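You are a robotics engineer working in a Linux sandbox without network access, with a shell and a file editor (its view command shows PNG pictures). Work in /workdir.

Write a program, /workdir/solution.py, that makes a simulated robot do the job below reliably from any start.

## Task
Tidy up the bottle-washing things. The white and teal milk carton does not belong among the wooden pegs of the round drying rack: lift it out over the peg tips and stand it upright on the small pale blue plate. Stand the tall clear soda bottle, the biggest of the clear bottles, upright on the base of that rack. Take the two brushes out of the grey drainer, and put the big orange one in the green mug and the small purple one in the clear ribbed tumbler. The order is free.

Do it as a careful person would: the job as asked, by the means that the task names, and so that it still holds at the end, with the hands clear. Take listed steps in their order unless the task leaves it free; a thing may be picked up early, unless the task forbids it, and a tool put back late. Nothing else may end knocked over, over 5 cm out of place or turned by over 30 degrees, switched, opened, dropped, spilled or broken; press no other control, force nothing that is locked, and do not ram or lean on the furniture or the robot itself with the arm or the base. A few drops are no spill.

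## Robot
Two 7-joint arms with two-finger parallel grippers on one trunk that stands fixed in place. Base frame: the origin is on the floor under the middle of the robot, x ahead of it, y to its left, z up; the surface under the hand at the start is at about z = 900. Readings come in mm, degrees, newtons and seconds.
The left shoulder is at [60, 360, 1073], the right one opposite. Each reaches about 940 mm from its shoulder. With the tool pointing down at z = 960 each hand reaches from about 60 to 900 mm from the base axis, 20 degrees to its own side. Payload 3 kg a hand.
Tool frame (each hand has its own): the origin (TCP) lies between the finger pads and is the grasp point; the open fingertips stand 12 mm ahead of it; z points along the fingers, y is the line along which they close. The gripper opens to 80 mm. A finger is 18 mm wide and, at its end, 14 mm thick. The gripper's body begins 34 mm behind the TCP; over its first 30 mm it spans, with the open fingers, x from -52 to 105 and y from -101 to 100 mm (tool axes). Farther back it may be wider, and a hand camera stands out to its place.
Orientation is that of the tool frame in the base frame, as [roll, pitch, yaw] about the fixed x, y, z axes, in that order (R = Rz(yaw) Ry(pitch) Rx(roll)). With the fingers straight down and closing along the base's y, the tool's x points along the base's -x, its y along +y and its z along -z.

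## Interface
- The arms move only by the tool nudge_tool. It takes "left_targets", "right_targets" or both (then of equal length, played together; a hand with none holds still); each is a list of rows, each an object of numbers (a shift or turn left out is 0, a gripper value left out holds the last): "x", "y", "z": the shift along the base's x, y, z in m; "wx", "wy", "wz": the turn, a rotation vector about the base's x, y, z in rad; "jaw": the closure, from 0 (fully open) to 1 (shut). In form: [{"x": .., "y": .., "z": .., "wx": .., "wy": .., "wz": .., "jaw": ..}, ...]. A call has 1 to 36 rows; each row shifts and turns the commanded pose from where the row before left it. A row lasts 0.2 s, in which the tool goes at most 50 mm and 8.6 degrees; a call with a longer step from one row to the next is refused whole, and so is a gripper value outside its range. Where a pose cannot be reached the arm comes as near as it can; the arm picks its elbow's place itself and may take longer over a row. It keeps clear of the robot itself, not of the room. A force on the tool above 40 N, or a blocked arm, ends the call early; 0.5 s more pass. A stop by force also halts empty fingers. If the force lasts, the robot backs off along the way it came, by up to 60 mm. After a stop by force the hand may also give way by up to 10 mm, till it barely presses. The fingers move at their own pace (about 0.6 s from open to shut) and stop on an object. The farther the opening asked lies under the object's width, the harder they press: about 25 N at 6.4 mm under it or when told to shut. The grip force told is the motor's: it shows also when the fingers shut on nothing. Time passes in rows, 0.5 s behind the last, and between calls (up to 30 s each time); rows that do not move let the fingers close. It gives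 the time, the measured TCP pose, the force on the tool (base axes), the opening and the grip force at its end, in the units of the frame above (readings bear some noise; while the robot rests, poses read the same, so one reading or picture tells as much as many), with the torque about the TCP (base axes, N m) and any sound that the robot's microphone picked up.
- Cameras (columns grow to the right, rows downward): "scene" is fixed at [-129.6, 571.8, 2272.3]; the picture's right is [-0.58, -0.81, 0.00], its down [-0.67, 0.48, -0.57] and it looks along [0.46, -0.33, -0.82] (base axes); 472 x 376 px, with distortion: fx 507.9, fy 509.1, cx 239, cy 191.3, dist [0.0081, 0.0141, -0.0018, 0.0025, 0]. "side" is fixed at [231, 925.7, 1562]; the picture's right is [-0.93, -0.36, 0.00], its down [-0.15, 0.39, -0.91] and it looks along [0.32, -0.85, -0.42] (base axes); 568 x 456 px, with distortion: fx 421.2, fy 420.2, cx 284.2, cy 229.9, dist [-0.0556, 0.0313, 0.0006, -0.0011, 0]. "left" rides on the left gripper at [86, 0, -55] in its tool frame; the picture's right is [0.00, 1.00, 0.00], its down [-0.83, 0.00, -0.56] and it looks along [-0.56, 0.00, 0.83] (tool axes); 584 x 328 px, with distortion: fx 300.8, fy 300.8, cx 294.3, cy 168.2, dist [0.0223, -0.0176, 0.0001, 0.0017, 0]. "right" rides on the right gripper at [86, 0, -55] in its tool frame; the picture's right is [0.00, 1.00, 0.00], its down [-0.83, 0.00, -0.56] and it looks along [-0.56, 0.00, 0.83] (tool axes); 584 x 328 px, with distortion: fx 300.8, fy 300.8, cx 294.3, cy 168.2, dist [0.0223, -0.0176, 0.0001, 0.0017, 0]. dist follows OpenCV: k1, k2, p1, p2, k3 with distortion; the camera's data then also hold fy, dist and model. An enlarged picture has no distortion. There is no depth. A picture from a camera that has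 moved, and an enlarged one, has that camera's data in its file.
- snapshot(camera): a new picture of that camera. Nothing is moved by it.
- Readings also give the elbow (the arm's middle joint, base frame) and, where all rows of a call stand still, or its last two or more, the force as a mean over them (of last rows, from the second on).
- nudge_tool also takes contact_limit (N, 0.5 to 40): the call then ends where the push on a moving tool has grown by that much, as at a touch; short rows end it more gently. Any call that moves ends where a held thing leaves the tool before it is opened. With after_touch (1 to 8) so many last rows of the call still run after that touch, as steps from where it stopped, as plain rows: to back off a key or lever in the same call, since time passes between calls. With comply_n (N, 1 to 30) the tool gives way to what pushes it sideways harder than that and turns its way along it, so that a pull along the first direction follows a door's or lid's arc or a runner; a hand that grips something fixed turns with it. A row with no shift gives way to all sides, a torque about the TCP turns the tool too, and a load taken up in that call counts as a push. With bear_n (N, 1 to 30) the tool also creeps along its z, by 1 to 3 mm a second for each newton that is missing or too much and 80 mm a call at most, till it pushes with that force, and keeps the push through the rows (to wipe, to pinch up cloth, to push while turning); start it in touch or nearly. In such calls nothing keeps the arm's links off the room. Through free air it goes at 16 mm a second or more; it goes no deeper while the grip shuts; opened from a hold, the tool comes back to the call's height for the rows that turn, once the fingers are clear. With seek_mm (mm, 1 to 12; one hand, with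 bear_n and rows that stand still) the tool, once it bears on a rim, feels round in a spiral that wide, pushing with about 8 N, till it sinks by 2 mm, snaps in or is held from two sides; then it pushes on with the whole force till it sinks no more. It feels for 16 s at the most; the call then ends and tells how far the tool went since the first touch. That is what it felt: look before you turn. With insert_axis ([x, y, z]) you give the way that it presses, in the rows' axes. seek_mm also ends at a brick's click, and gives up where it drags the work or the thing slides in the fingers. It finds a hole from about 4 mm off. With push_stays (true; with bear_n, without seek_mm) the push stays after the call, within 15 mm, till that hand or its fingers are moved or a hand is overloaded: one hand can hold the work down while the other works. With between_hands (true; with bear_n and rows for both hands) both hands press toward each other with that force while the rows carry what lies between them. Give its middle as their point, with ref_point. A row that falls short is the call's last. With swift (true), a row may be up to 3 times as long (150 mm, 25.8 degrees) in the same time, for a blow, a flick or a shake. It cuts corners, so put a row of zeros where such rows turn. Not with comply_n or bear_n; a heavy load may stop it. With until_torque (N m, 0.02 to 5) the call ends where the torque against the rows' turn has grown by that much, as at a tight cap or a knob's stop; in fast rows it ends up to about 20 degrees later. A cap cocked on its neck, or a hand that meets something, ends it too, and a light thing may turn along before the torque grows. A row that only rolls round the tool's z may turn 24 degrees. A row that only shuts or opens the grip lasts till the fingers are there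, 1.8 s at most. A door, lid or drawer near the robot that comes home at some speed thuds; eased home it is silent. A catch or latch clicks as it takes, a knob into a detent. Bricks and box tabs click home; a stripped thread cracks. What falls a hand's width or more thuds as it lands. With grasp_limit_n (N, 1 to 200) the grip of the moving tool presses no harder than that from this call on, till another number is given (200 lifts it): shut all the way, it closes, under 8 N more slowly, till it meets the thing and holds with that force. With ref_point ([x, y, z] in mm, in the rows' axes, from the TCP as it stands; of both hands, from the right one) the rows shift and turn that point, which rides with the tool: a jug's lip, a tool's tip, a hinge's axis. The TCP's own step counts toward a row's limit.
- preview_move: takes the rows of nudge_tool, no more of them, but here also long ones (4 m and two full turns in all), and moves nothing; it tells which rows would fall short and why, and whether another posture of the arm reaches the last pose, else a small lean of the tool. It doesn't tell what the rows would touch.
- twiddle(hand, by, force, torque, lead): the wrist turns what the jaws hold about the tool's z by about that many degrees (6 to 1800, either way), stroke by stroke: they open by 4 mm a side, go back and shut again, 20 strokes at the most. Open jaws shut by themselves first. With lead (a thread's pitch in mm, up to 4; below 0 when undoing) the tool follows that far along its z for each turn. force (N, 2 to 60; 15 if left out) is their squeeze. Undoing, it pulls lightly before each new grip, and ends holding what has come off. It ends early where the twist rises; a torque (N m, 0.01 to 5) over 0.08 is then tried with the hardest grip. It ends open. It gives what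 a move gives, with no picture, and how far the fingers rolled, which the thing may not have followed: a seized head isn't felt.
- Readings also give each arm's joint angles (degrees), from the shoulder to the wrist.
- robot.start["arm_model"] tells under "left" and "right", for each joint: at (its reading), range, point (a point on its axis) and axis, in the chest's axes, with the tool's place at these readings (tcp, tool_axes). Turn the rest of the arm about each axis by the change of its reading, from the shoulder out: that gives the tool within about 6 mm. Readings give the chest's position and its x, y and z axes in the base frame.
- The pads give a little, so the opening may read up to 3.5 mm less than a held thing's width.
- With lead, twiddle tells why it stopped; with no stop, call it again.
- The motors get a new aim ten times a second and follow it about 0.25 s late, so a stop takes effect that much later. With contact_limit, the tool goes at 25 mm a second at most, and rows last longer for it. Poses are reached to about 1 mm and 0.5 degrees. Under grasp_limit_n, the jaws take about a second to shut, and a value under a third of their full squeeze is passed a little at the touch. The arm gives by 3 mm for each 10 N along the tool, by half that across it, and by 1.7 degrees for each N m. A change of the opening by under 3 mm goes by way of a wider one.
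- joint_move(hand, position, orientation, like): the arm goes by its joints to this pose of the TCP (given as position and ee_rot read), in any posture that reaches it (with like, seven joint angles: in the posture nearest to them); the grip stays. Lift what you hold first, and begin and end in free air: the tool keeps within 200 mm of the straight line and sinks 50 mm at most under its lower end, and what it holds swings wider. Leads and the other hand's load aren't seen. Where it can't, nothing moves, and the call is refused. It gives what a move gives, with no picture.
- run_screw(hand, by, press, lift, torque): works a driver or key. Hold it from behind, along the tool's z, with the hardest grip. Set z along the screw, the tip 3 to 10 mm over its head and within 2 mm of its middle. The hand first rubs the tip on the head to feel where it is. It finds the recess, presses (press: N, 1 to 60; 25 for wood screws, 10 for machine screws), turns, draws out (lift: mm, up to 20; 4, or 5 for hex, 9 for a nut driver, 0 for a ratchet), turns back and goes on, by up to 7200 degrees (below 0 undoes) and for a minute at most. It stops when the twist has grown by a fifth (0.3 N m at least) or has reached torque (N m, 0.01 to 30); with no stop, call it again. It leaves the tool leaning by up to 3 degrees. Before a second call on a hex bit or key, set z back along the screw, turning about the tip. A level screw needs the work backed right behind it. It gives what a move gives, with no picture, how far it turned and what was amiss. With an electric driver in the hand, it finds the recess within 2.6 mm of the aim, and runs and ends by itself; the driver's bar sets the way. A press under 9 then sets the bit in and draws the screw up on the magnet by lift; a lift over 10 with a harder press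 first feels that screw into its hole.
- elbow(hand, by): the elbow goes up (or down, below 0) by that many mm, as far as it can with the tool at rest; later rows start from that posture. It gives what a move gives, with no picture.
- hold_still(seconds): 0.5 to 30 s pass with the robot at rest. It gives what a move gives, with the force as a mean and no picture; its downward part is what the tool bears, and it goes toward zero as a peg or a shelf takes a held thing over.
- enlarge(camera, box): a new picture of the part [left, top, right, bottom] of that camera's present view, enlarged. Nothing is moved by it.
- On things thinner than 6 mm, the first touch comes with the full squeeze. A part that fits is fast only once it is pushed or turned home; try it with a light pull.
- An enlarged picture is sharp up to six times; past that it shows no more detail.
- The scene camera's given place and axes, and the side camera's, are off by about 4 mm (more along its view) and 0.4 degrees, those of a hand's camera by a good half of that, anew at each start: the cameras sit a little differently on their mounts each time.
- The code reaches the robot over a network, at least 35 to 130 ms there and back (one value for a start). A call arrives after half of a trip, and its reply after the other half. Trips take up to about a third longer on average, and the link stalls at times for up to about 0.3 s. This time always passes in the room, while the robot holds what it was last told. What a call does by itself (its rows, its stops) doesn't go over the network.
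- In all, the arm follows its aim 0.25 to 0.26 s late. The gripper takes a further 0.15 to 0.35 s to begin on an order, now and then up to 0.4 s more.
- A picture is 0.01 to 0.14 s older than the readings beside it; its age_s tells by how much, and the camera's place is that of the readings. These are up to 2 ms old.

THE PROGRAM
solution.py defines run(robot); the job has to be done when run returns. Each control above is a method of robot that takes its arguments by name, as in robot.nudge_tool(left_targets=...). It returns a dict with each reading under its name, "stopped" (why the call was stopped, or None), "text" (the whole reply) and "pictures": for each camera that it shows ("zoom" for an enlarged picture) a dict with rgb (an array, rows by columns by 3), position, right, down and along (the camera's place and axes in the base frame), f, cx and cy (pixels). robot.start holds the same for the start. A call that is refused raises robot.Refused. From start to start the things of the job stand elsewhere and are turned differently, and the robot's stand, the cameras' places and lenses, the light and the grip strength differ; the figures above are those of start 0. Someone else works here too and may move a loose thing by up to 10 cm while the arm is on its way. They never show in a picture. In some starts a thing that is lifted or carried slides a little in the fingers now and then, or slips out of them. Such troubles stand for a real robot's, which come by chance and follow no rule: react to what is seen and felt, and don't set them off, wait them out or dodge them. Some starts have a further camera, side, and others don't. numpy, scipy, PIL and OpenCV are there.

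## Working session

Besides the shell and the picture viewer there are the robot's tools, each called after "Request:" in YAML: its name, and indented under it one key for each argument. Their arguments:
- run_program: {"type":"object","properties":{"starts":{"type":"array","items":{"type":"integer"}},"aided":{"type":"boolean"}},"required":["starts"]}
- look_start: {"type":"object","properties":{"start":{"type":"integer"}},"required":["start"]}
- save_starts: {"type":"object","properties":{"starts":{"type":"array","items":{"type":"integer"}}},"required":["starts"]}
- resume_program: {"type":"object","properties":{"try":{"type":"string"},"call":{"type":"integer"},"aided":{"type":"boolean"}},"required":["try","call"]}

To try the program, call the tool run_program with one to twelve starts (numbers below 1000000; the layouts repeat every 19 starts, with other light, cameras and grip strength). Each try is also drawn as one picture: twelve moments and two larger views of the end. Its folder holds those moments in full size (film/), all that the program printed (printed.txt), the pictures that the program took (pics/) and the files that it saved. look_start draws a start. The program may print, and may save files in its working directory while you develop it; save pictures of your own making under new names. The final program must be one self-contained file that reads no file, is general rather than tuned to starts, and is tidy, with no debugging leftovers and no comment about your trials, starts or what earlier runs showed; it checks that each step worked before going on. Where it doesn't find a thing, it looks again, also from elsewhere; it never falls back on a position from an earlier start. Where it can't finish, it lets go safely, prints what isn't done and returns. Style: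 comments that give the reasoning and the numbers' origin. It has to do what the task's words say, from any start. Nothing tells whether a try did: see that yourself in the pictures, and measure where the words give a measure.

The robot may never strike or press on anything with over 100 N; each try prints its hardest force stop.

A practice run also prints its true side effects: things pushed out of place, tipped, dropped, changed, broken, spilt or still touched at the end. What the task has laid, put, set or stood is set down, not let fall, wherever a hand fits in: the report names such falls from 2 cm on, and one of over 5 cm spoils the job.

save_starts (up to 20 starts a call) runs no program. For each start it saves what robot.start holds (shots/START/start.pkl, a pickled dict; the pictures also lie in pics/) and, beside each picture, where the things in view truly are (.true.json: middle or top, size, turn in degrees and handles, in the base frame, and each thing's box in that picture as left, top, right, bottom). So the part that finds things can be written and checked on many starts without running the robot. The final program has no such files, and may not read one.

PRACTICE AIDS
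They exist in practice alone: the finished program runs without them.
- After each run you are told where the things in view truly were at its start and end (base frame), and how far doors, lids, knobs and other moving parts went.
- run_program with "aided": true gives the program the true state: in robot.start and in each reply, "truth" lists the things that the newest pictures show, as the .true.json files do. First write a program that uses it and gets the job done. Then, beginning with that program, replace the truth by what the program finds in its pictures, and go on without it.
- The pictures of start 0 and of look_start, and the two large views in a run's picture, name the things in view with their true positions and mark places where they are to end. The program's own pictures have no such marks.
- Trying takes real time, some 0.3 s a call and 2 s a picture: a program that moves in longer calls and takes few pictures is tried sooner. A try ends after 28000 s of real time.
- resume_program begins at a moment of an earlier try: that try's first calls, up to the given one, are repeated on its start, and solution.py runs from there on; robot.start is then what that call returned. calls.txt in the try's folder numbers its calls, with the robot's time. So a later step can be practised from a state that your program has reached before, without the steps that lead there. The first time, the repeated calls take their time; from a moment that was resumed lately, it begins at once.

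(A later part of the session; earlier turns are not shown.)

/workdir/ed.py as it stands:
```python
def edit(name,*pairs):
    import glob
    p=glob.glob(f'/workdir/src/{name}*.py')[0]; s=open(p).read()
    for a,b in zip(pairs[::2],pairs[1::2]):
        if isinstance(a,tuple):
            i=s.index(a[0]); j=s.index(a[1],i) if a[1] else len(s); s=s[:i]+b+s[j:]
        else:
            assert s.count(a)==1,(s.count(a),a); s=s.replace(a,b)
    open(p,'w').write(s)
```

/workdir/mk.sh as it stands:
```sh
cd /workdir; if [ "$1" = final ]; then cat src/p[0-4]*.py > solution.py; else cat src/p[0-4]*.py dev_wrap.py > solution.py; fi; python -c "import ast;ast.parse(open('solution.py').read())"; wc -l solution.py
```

```bash
cd /workdir && cat src/p3_move.py
```

```text
# ------------------------------------------------------------------------------------ moving

class Trouble(Exception):
    """A step has not gone as planned."""


class NoWay(Trouble):
    """A hand has no free way to where it should go, and has stayed where it was."""


# The hand camera in the tool frame, from the robot's description: x right, y down, z along.
CAMERA = pose_of([86, 0, -55], frame([-0.562, 0, 0.827], [0, 1, 0]))
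# Balls (x, y, z, radius in the tool frame) that cover the palm, the camera and the last links.
HAND_BALLS = np.array([(0, y, -61, 28) for y in (-75, -38, 0, 38, 75)]
                      + [(0, -70, -85, 30), (0, 70, -85, 30), (-36, 0, -62, 24), (92, 0, -66, 26),
                         (50, 0, -90, 22), (0, 0, -125, 48), (0, 0, -175, 52), (0, 0, -225, 60)])


def backed(poses, distance):
    return shifted(poses, -axis(poses) * distance)


def separation(a, b):
    """How far two tool poses are apart; a degree counts as 2 mm."""
    return (np.linalg.norm(place(a) - place(b), axis=-1)
            + 2 * np.linalg.norm(turn_between(a, b), axis=-1))


class Hand:
    def __init__(self, robot, name, room):
        self.robot, self.name, self.room = robot, name, room
        self.reading = robot.start
        self.side = 1 if name == "left" else -1
        self.shoulder = np.add(robot.start["chest position"],
                               robot.start["arm_model"][name]["point"][0])
        # High in front of its shoulder, a hand is clear of the room and of the other arm.
        self.home = pose_of(self.shoulder + [290, 70 * self.side, 300], frame(-UP, [-1, 0, 0]))
        self.other = None
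        self.white = None  # the camera's colour cast, from its first picture of the counter
        self.load, self.hold = None, np.eye(4)  # the thing held, and its pose in the tool frame
        self.refuges = None  # the load's, as they were when it was taken
        self.shunned = []  # tool poses that have led to trouble

    @property
    def pose(self):
        rotation = Rotation.from_euler("xyz", self.read("ee_rot"), degrees=True)
        return pose_of(self.read("position"), rotation.as_matrix())

    def read(self, what):
        return self.reading[f"{self.name}_{what}"]

    def arm(self, poses):
        """Wrist and elbow, with the elbow up, and the cost of the posture. Sizes are those of
        the arm model: the wrist is 207 mm behind the TCP and 88 mm off the tool's axis, the
        upper arm is 327 mm long and the forearm 393."""
        behind = place(poses) - 207 * axis(poses)
        leftward = unit(np.cross(UP, behind - self.shoulder))
        easy_x = unit(np.cross(leftward, axis(poses)))
        wrist = behind + 88 * easy_x
        reach = np.linalg.norm(wrist - self.shoulder, axis=-1)
        out = unit(wrist - self.shoulder)
        along = np.clip((reach ** 2 + 327 ** 2 - 393 ** 2) / (2 * reach), -327, 327)[..., None]
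        elbow = self.shoulder + along * out + np.sqrt(327 ** 2 - along ** 2) * np.cross(out, leftward)
        forearm = unit(wrist - elbow)
        # About the angles of the last two joints, which end at -33 and 179, and at -209 and 119.
        bend = np.degrees(np.arctan2(-np.sum(forearm * easy_x, -1), np.sum(forearm * axis(poses), -1)))
        roll = self.side * np.degrees(np.arctan2(np.sum(easy_x * axis(poses, 1), -1),
                                                 np.sum(easy_x * axis(poses, 0), -1)))
        sideways = 90 - angle_between(axis(poses), leftward)
        beyond = ((reach < 260) | (reach > 700) | (bend < 0) | (bend > 165)
                  | (roll > 105) | (roll < -165) | (flat_distance(behind, self.shoulder) < 130))
        cost = (HIT * beyond + 0.3 * ((reach - 470) / 220) ** 4 + 0.3 * ((bend - 80) / 75) ** 4
                + 0.15 * (roll / 90) ** 2 + 0.3 * (sideways / 45) ** 2)
        return wrist, elbow, cost

    def solids(self):
        """This arm, as an obstacle to the other one and to its view."""
        pose = self.pose
        wrist, elbow, _ = self.arm(pose)
        forearm = pose_of(elbow, frame(wrist - elbow, UP))
        return [Solid(backed(pose, 105), 71, half=(35, 101)), Solid(backed(pose, 265), 165, 55),
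                Solid(backed(pose @ CAMERA, 35), 35, 25), Solid(backed(forearm, 60), 513, 65)]

    def cramp(self, poses, solids, opening=80.0, finger_margin=25.0):
        """How cramped the arm is with its tool at each of the poses."""
        wrist, elbow, _ = self.arm(poses)
        fingers = [(0, side * (opening / 2 + out), z, radius) for side in (1, -1)
                   for out, z, radius in ((6, 3, 9), (8, -11, 10), (12, -25, 13))]
        balls = np.vstack([fingers, HAND_BALLS])
        forearm = np.stack([wrist + (elbow - wrist) * share for share in (0, 0.25, 0.5, 1)], -2)
        centres = np.concatenate([transform(poses, balls[:, :3]), forearm], -2)
        radii = np.r_[balls[:, 3], 65, 60, 60, 70]
        margins = np.where(np.arange(len(radii)) < len(fingers), finger_margin, 25.0)
        return (crowding(centres, radii, margins, solids + self.room.ground())
                + crowding(centres, radii + 35, 60.0, self.other.solids()))

    def cost(self, poses, *surroundings):
        return self.arm(poses)[2] + self.cramp(poses, *surroundings)

    def shunning(self, poses):
        """A cost that makes a second attempt differ from a failed one."""
        return sum(np.exp(-(separation(poses, pose) / 80) ** 2) for pose in self.shunned)

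    def sweep(self, start, end, shares):
        """Tool poses on the way. A load turns about its foot, so that the foot does not dip."""
        return between(start @ self.hold, end @ self.hold, shares) @ np.linalg.inv(self.hold)

    def path(self, stops, stride):
        poses = [self.pose]
        for stop in stops:
            degrees = np.linalg.norm(turn_between(poses[-1], stop))
            way = (np.linalg.norm(place(stop @ self.hold) - place(poses[-1] @ self.hold))
                   + np.radians(degrees) * np.linalg.norm(place(self.hold)))
            count = int(max(way / stride, degrees / 8)) + 1  # a row may turn by 8.6 degrees
            poses.extend(self.sweep(poses[-1], stop, np.arange(1, count + 1) / count))
        return np.array(poses)

    def rows(self, poses):
        steps = np.hstack([np.diff(place(poses), axis=0) / 1000,
                           np.radians(turn_between(poses[:-1], poses[1:]))])
        return {f"{self.name}_targets": [dict(zip(("x", "y", "z", "wx", "wy", "wz"), step))
                                         for step in steps.tolist()]}

    def reaches(self, *stops):
        poses = self.path(stops, 45)
        rows = self.rows(poses[np.unique(np.linspace(0, len(poses) - 1, 37).astype(int))])
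        return f"{self.name} hand would fall short" not in self.robot.preview_move(**rows)

    def move(self, *stops, stride=30.0, touch=None):
        """Go straight from stop to stop. With touch (N), end at a contact and tell of it."""
        # The last stop comes twice, to let the arm settle before its pose is read.
        poses = self.path(stops + stops[-1:], min(stride, 5.0) if touch else stride)
        options = {"contact_limit": touch} if touch else {}
        for first in range(0, len(poses) - 1, 36):
            self.reading = self.robot.nudge_tool(**self.rows(poses[first:first + 37]), **options)
            self.check_load()
            if self.reading["stopped"] and "left the tool" in self.reading["stopped"]:
                return self.move(stops[-1], stride=stride, touch=touch)  # late news of a loss
            if self.reading["stopped"] and not touch:
                raise Trouble(f"the {self.name} arm was stopped: {self.reading['stopped']}")
            if self.reading["stopped"]:
                return True
        return False

    def way_to(self, end):
        """The stops of the best of many ways that draw up or back and then cross, if one is free."""
        solids = self.room.solids(without=[self.load])
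        back, up, share = combinations([0, 60, 130, 220], [0, 50, 120, 220],
                                       [0, 0.25, 0.5] if self.load else [0])
        ahead = np.outer(share, (place(end) - place(self.pose)) * FLAT)
        outs = shifted(self.pose, vectors(-back, 0, up) + ahead)
        ins = shifted(end, vectors(-back, 0, up)[share == 0])

        def cramp(poses):
            cost = self.cramp(poses, solids)
            if self.load:
                cost += crowding(transform(poses @ self.hold, self.load.hull()), 5, 25.0,
                                 solids + self.room.pitfalls())
            return cost

        def leg(start, stop):
            poses = self.sweep(start[..., None, :, :], stop[..., None, :, :], np.linspace(0.04, 1, 20))
            cramps = cramp(poses)
            # 50 mm of a cramped way count as much as a cramped pose, and so do 500 mm of any way.
            cost = (cramps + self.arm(poses)[2]).mean(-1) / 50 + 1 / 500
            return separation(start, stop) * cost + np.where(cramps.max(-1) < limit, 0, np.inf)

        # No way may touch more than its two ends do already.
        limit = cramp(np.array([self.pose, end])).max() + HIT
        costs = leg(self.pose, outs[:, None]) + leg(outs[:, None], ins) + leg(ins, end)
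        for i, j in zip(*np.unravel_index(np.argsort(costs, axis=None)[:4], costs.shape)):
            if costs[i, j] < np.inf and self.reaches(outs[i], ins[j], end):
                return outs[i], ins[j], end
        return None

    def travel(self, end):
        way = self.way_to(end)
        if not way:
            raise NoWay(f"the {self.name} hand has no free way")
        self.move(*way, stride=30.0 if self.load else 45.0)

    def go_home(self):
        if separation(self.pose, self.home) > 20:
            self.travel(self.home)
        # The elbow drifts aside as the arm works; at home there is room to put it up again.
        if np.abs(self.read("joint angles"))[[0, 2]].max() > 25:
            self.reading = self.robot.joint_move(
                hand=self.name, position=place(self.home).tolist(), orientation=[180, 0, 180],
                like=[-10, -40, 0, 120, 0, 100, 10])

    def open(self, opening=80.0):
        self.reading = self.robot.nudge_tool(**{f"{self.name}_targets": [{"jaw": 1 - opening / 80}]})

    def confirm(self, thing):
        """Just before a grasp, make sure from close by that the thing has not been moved."""
        nearby = shifted(thing.pose, grid([-40, -40], [41, 41], 4) * FLAT)
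        pose, quality = best_match(thing.top_marks, [self.photograph()], nearby, freedoms(3, 3))
        off = place(pose) - place(thing.pose)
        if quality >= thing.least_score and np.linalg.norm(off) < 22:
            thing.pose = shifted(thing.pose, off / 2)  # each estimate is good to about 3 mm
        # If it has been found again right where it was missed, it is merely hidden from here.
        elif thing.missed_at is None or flat_distance(thing.missed_at, thing.middle()) > 15:
            thing.missed_at = thing.middle()
            raise Trouble(f"the {thing.name} is no longer where it was seen")

    def seize(self, thing, grip):
        """From before a thing, go up to it and take hold of it."""
        grasp = thing.pose @ grip
        self.open(thing.opening)
        self.move(backed(grasp, 60))
        # Beside a lying brush the fingertips feel for the ground and then leave it again by a
        # third of the brush's thickness, or they would pinch up a cloth that it lies on.
        on_ground = isinstance(thing, Brush) and thing.lies()
        deeper, stride, touch, leeway = (10, 2, 2, 14) if on_ground else (0, 5, 4, 9)
        if self.move(shifted(grasp, -deeper * UP), stride=stride, touch=touch):
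            if separation(self.pose, grasp) > leeway:
                raise Trouble(f"the fingers met something on the way to the {thing.name}")
            if on_ground:
                self.move(shifted(self.pose, UP * thing.width / 3))
        self.open(0.0)
        self.load, self.refuges = thing, thing.refuges()
        self.hold = np.linalg.inv(self.pose) @ thing.pose
        if on_ground:  # it has swung square to the pads
            skew = (heading_of(axis(self.pose, 1)) - heading_of(axis(thing.pose))) % 180 - 90
            self.hold = pose_of(np.zeros(3), turn(UP @ self.pose[:3, :3], skew)) @ self.hold
        self.check_load()
        if abs(self.read("gripper_width") - thing.width) > 9:
            raise Trouble(f"what the fingers hold is not as wide as the {thing.name}")

    def settle(self):
        """The plate's well is hardly wider than the carton's diagonal. A small circle at the
        first touch eases a corner off the well's slope, so that the carton can sink on."""
        for radius in (5, 3):
            start = self.pose
            self.move(*shifted(start, direction(range(0, 361, 45)) * radius), start, stride=3)
            self.move(shifted(start, -8 * UP), stride=2, touch=3)

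    def let_go(self):
        self.open(self.load.opening)
        self.load, self.hold = None, np.eye(4)

    def put_aside(self):
        """Set the load down at the best refuge that there is a way to, or else right below."""
        poses, costs, rise = self.refuges
        ends = poses @ np.linalg.inv(self.hold)
        costs = (costs + self.cost(ends, self.room.solids(without=[self.load]), self.load.opening, 8.0)
                 + separation(ends, self.pose) / 1000)
        down = shifted(self.pose, UP * (place(ends[0]) - place(self.pose)))
        for _ in range(4):
            end = ends[costs.argmin()]
            way = self.way_to(shifted(end, UP * rise))
            if way:
                self.move(*way)
                down = end
                break
            costs += HIT * (separation(ends, end) < 120)
        self.move(shifted(down, -12 * UP), touch=3)
        self.let_go()

    def withdraw(self):
        """Go home with empty fingers."""
        if self.load:
            self.put_aside()
        # Backing along the fingers is the one way that cannot drag what stands between them.
        clear = backed(self.pose, 80)
        if place(self.pose)[2] < COUNTER + 300 and self.cost(clear, self.room.fixtures()) < HIT:
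            self.move(clear, stride=15)
        self.go_home()
        if self.read("gripper_width") < 75:
            self.open()

    def carry(self, end):
        """Travel with a load. The carton and the bottle change their height over free counter
        just beside the rack. So they are low for most of the way, and have the best chance to
        land on their foot should they slip."""
        load, rack = self.load, self.room.rack
        foot, goal = place(load.pose), place(end @ self.hold)
        if abs(goal[2] - foot[2]) > 100 and not isinstance(load, Brush) and not load.lies():
            spots = place(rack.pose) + direction(range(0, 360, 10)) * (rack.radius + load.radius + 30)
            balls = spots[:, None] + np.outer([0, load.height / 2], UP)
            costs = ((flat_distance(spots, foot) + flat_distance(spots, goal)) / 100
                     + crowding(balls, load.radius, 25.0, self.room.solids(without=[load])))
            beside = shifted(self.pose, (spots[costs.argmin()] - foot) * FLAT)
            self.travel(beside)
            self.travel(shifted(beside, (goal - foot) * UP))
        self.travel(end)

    def measure_hold(self, views):
        """See how the load sits now. Between flat pads it can only slide and swing in their plane."""
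        thing, tool = self.load, self.pose
        x, z, swing = combinations(np.arange(-24, 25, 4), np.arange(-24, 25, 4), np.arange(-60, 61, 3))
        poses = tool @ pose_of(vectors(x, 0, z), turn([0, 1, 0], swing)) @ self.hold
        poses = np.concatenate(poses @ spins(180)[:, None])  # front and back are easily mixed up
        freedom = (freedoms(3, 1, 3, 0.3, 2, 0.3).reshape(-1, 2, 3) @ tool[:3, :3].T).reshape(-1, 6)

        def doubt(tried):
            """Mostly it has not slid, so that is believed unless the views clearly say otherwise."""
            return np.clip(np.linalg.norm(place(tried) - place(thing.pose), axis=1) - 12, 0, 25) / 400

        pose, quality = best_match(thing.marks, views, poses, freedom,
                                   np.linalg.norm(place(self.hold)), doubt=doubt)
        if quality >= thing.least_score:
            self.hold, thing.pose = np.linalg.inv(tool) @ pose, pose

    def check_load(self):
        """Follow the load; fingers that have shut to under a third of its width have lost it."""
        if self.load and self.read("gripper_width") < self.load.width / 3:
            foot = (place(self.load.pose) + place(self.pose @ self.hold)) / 2
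            lost, self.load, self.hold = self.load, None, np.eye(4)
            lost.pose = pose_of(foot * FLAT + COUNTER * UP, lost.pose[:3, :3])
            raise Trouble(f"the {lost.name} is not between the fingers")
        if self.load:
            self.load.pose = self.pose @ self.hold

    def photograph(self, centre=None, radius=0.0):
        """A view from the hand's camera, enlarged to a ball of the room where that gains much."""
        lens = self.robot.start["pictures"][self.name]
        size = np.array(lens["rgb"].shape[1::-1])
        if centre is not None:
            ray = transform(np.linalg.inv(self.pose @ CAMERA), centre[None])[0]
            half = lens["f"] * radius / max(ray[2], 1) * size / size[1]
            if half[1] < 0.45 * size[1]:
                middle = np.clip(lens["f"] * ray[:2] / ray[2] + [lens["cx"], lens["cy"]],
                                 half, size - half)
                box = np.r_[middle - half, middle + half].astype(int).tolist()
                reply = self.robot.enlarge(camera=self.name, box=box)
                return View(reply["pictures"]["zoom"], self.white)
        view = View(self.robot.snapshot(camera=self.name)["pictures"][self.name], self.white)
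        self.white = view.white
        return view

    def aim(self, things, other_eyes):
        """Go where the camera has a free view of the things, from another side than other eyes."""
        landmarks = np.vstack([thing.landmarks() for thing in things])
        centre = landmarks.mean(0)
        heading, dip, distance = combinations(np.arange(-120, 121, 12), [25, 35, 45, 55, 65],
                                              [330, 430, 550, 700, 850])
        sights = direction(heading, dip)
        eyes = centre - sights * distance[:, None]
        poses = looking(eyes, sights)
        # A hand that only looks stays above all that may stand about, and well off the cabinets.
        costs = (self.cost(poses, self.room.solids()) + self.shunning(poses)
                 + HIT * (place(poses)[:, 2] < COUNTER + 330)
                 + self.cramp(shifted(poses, [40, 0, 40]), self.room.fixtures())
                 + (distance / 900) ** 2 + 0.2 * ((dip - 42) / 20) ** 2
                 + separation(poses, self.home) / 2000)
        for eye in other_eyes:
            # Views that are under 20 degrees apart tell little of depth.
            costs += np.interp(angle_between(sights, centre - eye), [0, 20, 35, 60], [3, 0.9, 0.6, 0])
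        lines = landmarks + (eyes[:, None, None] - landmarks) * np.linspace(0.05, 1, 20)[:, None, None]
        hidden = np.zeros((len(eyes), len(landmarks)), bool)
        for solid in self.room.solids(without=things) + self.room.ground() + self.other.solids():
            if solid.weight == 1 and solid.radius + solid.half[0] > 10:
                hidden |= (solid.distance(lines) < 8).any(1)
        costs += 2 * hidden.mean(1)
        for _ in range(6):
            best = poses[costs.argmin()]
            way = self.way_to(best)
            if way:
                return self.move(*way, stride=45.0)
            costs += HIT * (separation(poses, best) < 120)


def looking(eyes, sights):
    """The tool poses that put the camera, hanging under the hand, on these lines of sight."""
    return pose_of(eyes, frame(sights, np.cross(UP, sights))) @ np.linalg.inv(CAMERA)
```

```bash
cd /workdir && cat src/p4_job.py; awk 'length>104 {print FILENAME": "FNR": "length}' src/*.py; diff <(cat src_v21/p[0-4]*.py) <(cat src/p[0-4]*.py) | head -150
```

```text
# --------------------------------------------------------------------------------------- job

# Hand, camera place, heading and dip of the survey pictures. The places are near the trunk and as
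# high as the hands start. Between them the pictures show all of the counter within reach twice.
SURVEY = [("left", (190, 200, 1440), 0, 62), ("right", (190, -260, 1440), -5, 62),
          ("right", (190, -460, 1440), 5, 62), ("left", (370, 170, 1340), 0, 40),
          ("left", (350, 400, 1370), -10, 42), ("right", (350, -180, 1380), 15, 42),
          ("left", (290, 460, 1440), 0, 66)]
STRAY = 130.0  # a thing is sought this far round its last place: someone may move it by 100 mm
STAND_OFF = 70.0  # the hand waits this far before a grasp while the thing is looked at again


class Job:
    def __init__(self, robot):
        self.room = Room()
        left, right = self.hands = [Hand(robot, name, self.room) for name in ("left", "right")]
        left.other, right.other = right, left
        self.overview = []

    def free_hands(self, busy):
        return [hand for hand in self.hands if hand is not busy]

    def survey(self, busy=None):
        """Take new pictures of the whole counter."""
        self.overview = []
        for hand in self.free_hands(busy):
            hand.go_home()
        for name, eye, heading, dip in SURVEY:
            for hand in self.free_hands(busy):
                if hand.name == name:
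                    hand.travel(looking(np.array(eye, float), direction(heading, dip)))
                    self.overview.append(hand.photograph())

    def guess(self, thing):
        """Take the best match in the survey pictures as the place to look for a thing."""
        pose, _ = thing.search(self.overview, [170, -720], [self.room.wall - 25, 800])
        thing.pose = thing.pose if pose is None else pose

    def get_bearings(self):
        self.survey()
        wall = wall_distance(self.overview)
        self.room.wall, self.room.sink = wall, sink_edge(self.overview, wall)
        for thing in self.room.things:
            self.guess(thing)

    def look(self, thing, busy, stray):
        """Look at a thing's last place from two sides; tell whether it was seen near there.

        A busy hand, which holds a load over the thing, stays there, and its hold is measured too.
        """
        centre = thing.landmarks().mean(0)
        radius = np.ptp(thing.landmarks()[:, 2]) / 2 + stray
        views, load_views, viewpoints = [], [], []
        for hand in [busy.other] * 2 if busy else self.hands:
            hand.aim([thing, busy.load] if busy else [thing], [view.eye for view in views])
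            viewpoints.append((hand, hand.pose))
            views.append(hand.photograph(centre, radius))
            if busy:
                load_views.append(hand.photograph(busy.load.middle(), busy.load.height / 2 + 40))
        if busy:
            busy.other.go_home()
            busy.measure_hold(load_views + [busy.photograph()])
        pose, quality = thing.search(views, centre - stray, centre + stray)
        if pose is None or not thing.convinces(pose, quality):
            for hand, viewpoint in viewpoints:
                hand.shunned.append(viewpoint)
            return False
        if busy and flat_distance(place(pose), place(thing.pose)) < 8 + thing.radius / 8:
            # The goal has not moved, and the earlier view of it, with no load in the way, is truer.
            pose = shifted(pose, (place(thing.pose) - place(pose)) * 0.65)
        thing.pose = pose
        return True

    def find(self, thing, busy=None):
        """Look where it was, then from other sides, then all over the counter, place by place."""
        thing.not_at = []
        for attempt in range(6):
            if attempt == 2:
                self.survey(busy)
            if attempt >= 3 and thing.pose is not None:
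                thing.not_at.append(thing.landmarks().mean(0))
            if attempt >= 2:
                self.guess(thing)
            if thing.pose is not None and self.look(thing, busy, STRAY * (2 if attempt == 1 else 1)):
                return
        thing.pose = None
        raise Trouble(f"the {thing.name} is not to be seen")

    def end_costs(self, hand, thing, grips):
        """Tool poses for letting go (end poses by grips), the rise above them, and their costs."""
        ends, costs = thing.end_poses()
        tools = ends[:, None] @ grips
        rise = UP * (COUNTER + thing.goal.height + OVER_RIM - place(ends[0])[2])
        solids = self.room.solids(without=[thing])
        return tools, rise, (costs[:, None] + hand.shunning(tools)
                             + hand.cost(tools, solids, thing.opening, 8.0)
                             + hand.cost(shifted(tools, rise), solids))

    def choose_grasp(self, thing):
        """The hand and grasp that leave most room, both for taking a thing and setting it down."""
        grips, grip_costs = thing.grips()
        grasps, grasp_costs = thing.grasps(grips)
        # The fingertips stand 12 mm ahead of the TCP, their corners 15.
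        too_low = self.room.ground_level(place(grasps)) + 15 - place(grasps)[..., 2]
        grasps = shifted(grasps, np.maximum(too_low, 0)[..., None] * UP)
        solids = self.room.solids(without=[thing])
        options = []
        for hand in self.hands:
            end_costs = self.end_costs(hand, thing, grips)[2].min(0)
            if isinstance(thing, Brush) and thing.lies():
                end_costs = np.minimum(end_costs, HIT)  # it can be laid elsewhere and taken anew
            stages = np.array([
                hand.cost(grasps, solids, thing.opening, 8.0),
                hand.cost(shifted(grasps, UP * thing.lift()), solids, thing.width, 8.0),
                hand.cost(backed(grasps, STAND_OFF), solids, thing.opening, 8.0)])
            costs = grip_costs + grasp_costs + stages.sum(0) + end_costs + 2 * hand.shunning(grasps)
            costs[stages.max(0) > HIT] = np.inf
            best = np.unravel_index(costs.argmin(), costs.shape)
            options.append((costs[best], hand, grasps[best]))
        cost, hand, grasp = min(options, key=lambda option: option[0])
        if cost == np.inf:
            raise Trouble(f"there is no room to take hold of the {thing.name}")
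        return hand, grasp

    def take(self, thing):
        """Pick a thing up; gives the hand that holds it."""
        self.withdraw()
        hand, grasp = self.choose_grasp(thing)
        grip = np.linalg.inv(thing.pose) @ grasp
        try:
            hand.travel(backed(grasp, STAND_OFF))
            hand.confirm(thing)
            hand.seize(thing, grip)
            hand.move(shifted(hand.pose, UP * thing.lift()), stride=15)
        except Trouble:
            hand.shunned.append(grasp)
            raise
        return hand

    def lower(self, hand, above, end):
        """Lower the load till it touches, and let go if that is where it should end."""
        hand.move(above, stride=15)
        # Aim 12 mm too low, so that the touch ends the move and not the estimate.
        hand.move(shifted(end, -12 * UP), touch=3)
        if place(hand.pose)[2] > place(end)[2] + 20:
            print(f"The {hand.load.name} met something on its way down.")
            hand.shunned.append(end)
            hand.move(above, stride=15)
            return
        if hand.load is self.room.carton:
            hand.settle()
        hand.let_go()

    def set_down(self, hand):
        """Carry the load over its goal, look at both, correct the aim and put it in."""
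        thing, looked = hand.load, False
        for _ in range(7):
            tools, rise, costs = self.end_costs(hand, thing, np.linalg.inv(hand.hold)[None])
            if costs.min() > 3 * HIT:
                raise Trouble(f"there is no room to set the {thing.name} down as it is held")
            if looked:
                costs += separation(shifted(tools, rise), hand.pose) / 50
            end = tools[costs.argmin(), 0]
            above = shifted(end, rise)
            if looked and separation(above, hand.pose) < 60:
                self.lower(hand, above, end)
                if not hand.load:
                    return
            else:
                try:
                    hand.carry(above)
                except NoWay:
                    hand.shunned.append(end)
                    continue
            self.find(thing.goal, busy=hand)
            looked = True
        raise Trouble(f"the {thing.name} does not go in")

    def withdraw(self):
        """Bring both hands home, after putting down whatever they still hold."""
        for hand in self.hands:
            try:
                hand.withdraw()
            except (Trouble, hand.robot.Refused) as trouble:
                print(f"While withdrawing: {trouble}.")

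    def tidy(self, thing):
        """Bring a thing to its goal unless it is there; tell whether it was seen there at last."""
        for attempts_left in (4, 3, 2, 1, 0):
            try:
                self.find(thing.goal)
                self.find(thing)
                if thing.is_done() or not attempts_left:
                    return thing.is_done()
                if thing.goal is self.room.rack and self.room.carton.in_rack():
                    return False
                self.set_down(self.take(thing))
            except (Trouble, self.hands[0].robot.Refused) as trouble:
                print(f"Trouble with the {thing.name}: {trouble}.")
            self.withdraw()
            if thing.pose is None or thing.goal.pose is None:
                break
        return False


def run(robot):
    job = Job(robot)
    undone = job.room.loads
    try:
        job.get_bearings()
        # The second round shows whether the steps still hold, and mends those that do not.
        for _ in range(2):
            undone = [thing for thing in job.room.loads if not job.tidy(thing)]
    except (Trouble, robot.Refused) as trouble:
        print(f"The counter could not be surveyed: {trouble}.")
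    job.withdraw()
    for thing in undone:
        print(f"Not done: the {thing.name} has not come to the {thing.goal.name}.")
    if not undone:
        print("All four things are in their places.")
src/p2_things.py: 178: 105
299,300c299,300
<     return [(0.5, ring_edges(eye, 134, 32.3, 32, kind="gleam")),
<             (0.1, ring_edges(eye, 1, 27.5, 16)),
---
>     return [(0.55, ring_edges(eye, 134, 32.3, 32, kind="gleam")),
>             (0.15, ring_edges(eye, 1, 27.5, 16)),
302c302,303
<             (0.25, ("edge", around(eye, height, 32, angle), UP[None], 1))]  # the ribs
---
>             (-0.2, ("edge", *outline(eye, [(30, 38), (135, 42)], 8))),
>             (0.2, ("edge", around(eye, height, 32, angle), UP[None], 1))]  # the ribs
556a558
>         self.sighting = np.zeros(3), 0.0  # the place and score of the last look's best match
576c578,591
<         return best_match(self.marks, views, pose_of(spots), freedoms(4, 4))
---
>         return best_match(self.marks, views, pose_of(spots), freedoms(4, 4), doubt=self.doubt)
> 
>     def doubt(self, poses):
>         """A match where the kitchen's other things stand is likelier to be one of them."""
>         return 0.07 * np.any([solid.distance(place(poses) + 10 * UP) < 0
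>                               for solid in self.room.fixtures() if solid.weight >= 0.1], 0)
> 
>     def convinces(self, pose, quality):
>         """Whether a look has shown it. A half hidden thing scores low, but then a match in the
>         same place as the look before had is no chance one, and takes over part of its score."""
>         if flat_distance(place(pose), self.sighting[0]) < 12:
>             quality += 0.3 * self.sighting[1]
>         self.sighting = place(pose), quality
>         return quality >= self.least_score
911a927,930
> class NoWay(Trouble):
>     """A hand has no free way to where it should go, and has stayed where it was."""
> 
> 
1080c1099
<             raise Trouble(f"the {self.name} hand has no free way")
---
>             raise NoWay(f"the {self.name} hand has no free way")
1130a1150,1157
>     def settle(self):
>         """The plate's well is hardly wider than the carton's diagonal. A small circle at the
>         first touch eases a corner off the well's slope, so that the carton can sink on."""
>         for radius in (5, 3):
>             start = self.pose
>             self.move(*shifted(start, direction(range(0, 361, 45)) * radius), start, stride=3)
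>             self.move(shifted(start, -8 * UP), stride=2, touch=3)
> 
1325c1352
<         if quality < thing.least_score:
---
>         if pose is None or not thing.convinces(pose, quality):
1329,1331c1356,1358
<         if busy and flat_distance(place(pose), place(thing.pose)) < 12:
<             # The goal has not moved, so the earlier view of it, without the load, counts too.
<             pose = shifted(pose, (place(thing.pose) - place(pose)) / 2)
---
>         if busy and flat_distance(place(pose), place(thing.pose)) < 8 + thing.radius / 8:
>             # The goal has not moved, and the earlier view of it, with no load in the way, is truer.
>             pose = shifted(pose, (place(thing.pose) - place(pose)) * 0.65)
1400a1428,1441
>     def lower(self, hand, above, end):
>         """Lower the load till it touches, and let go if that is where it should end."""
>         hand.move(above, stride=15)
>         # Aim 12 mm too low, so that the touch ends the move and not the estimate.
>         hand.move(shifted(end, -12 * UP), touch=3)
>         if place(hand.pose)[2] > place(end)[2] + 20:
>             print(f"The {hand.load.name} met something on its way down.")
>             hand.shunned.append(end)
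>             hand.move(above, stride=15)
>             return
>         if hand.load is self.room.carton:
>             hand.settle()
>         hand.let_go()
> 
1402,1404c1443,1445
<         """Carry the load over its goal, look at both, and lower it till it touches."""
<         thing, end = hand.load, None
<         for _ in range(6):
---
>         """Carry the load over its goal, look at both, correct the aim and put it in."""
>         thing, looked = hand.load, False
>         for _ in range(7):
1408d1448
<             looked = end is not None
1414,1421c1454,1456
<                 hand.move(above, stride=15)
<                 # Aim 12 mm too low, so that the touch ends the move and not the estimate.
<                 hand.move(shifted(end, -12 * UP), touch=3)
<                 if place(hand.pose)[2] < place(end)[2] + 20:
<                     return hand.let_go()
<                 print(f"The {thing.name} met something on its way down.")
<                 hand.shunned.append(end)
<                 hand.move(above, stride=15)
---
>                 self.lower(hand, above, end)
>                 if not hand.load:
>                     return
1423c1458,1462
<                 hand.carry(above)
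---
>                 try:
>                     hand.carry(above)
>                 except NoWay:
>                     hand.shunned.append(end)
>                     continue
1424a1464
>             looked = True
```

```bash
cd /workdir && python - <<'E'
from ed import edit
edit('p2', """        height, slant, aside, cost = np.array([
            (164, 0, 0, 0), (164, 0, -7, 0.15), (164, 0, 7, 0.15), (172, 15, 0, 0.4), (172, -15, 0, 0.4),
            (170, 15, -7, 0.5), (170, -15, 7, 0.5), (176, 30, -10, 1), (176, -30, 10, 1)]).T
""", """        height, slant, aside, cost = np.array([
            (164, 0, 0, 0), (164, 0, -7, 0.15), (164, 0, 7, 0.15),
            (172, 15, 0, 0.4), (172, -15, 0, 0.4), (170, 15, -7, 0.5), (170, -15, 7, 0.5),
            (176, 30, -10, 1), (176, -30, 10, 1)]).T
""")
E
rm -rf src_v23; cp -r src src_v23; sh mk.sh final; python -m pyflakes solution.py 2>&1 | head
```

```text
1509 solution.py
python3.13: No module named pyflakes
```

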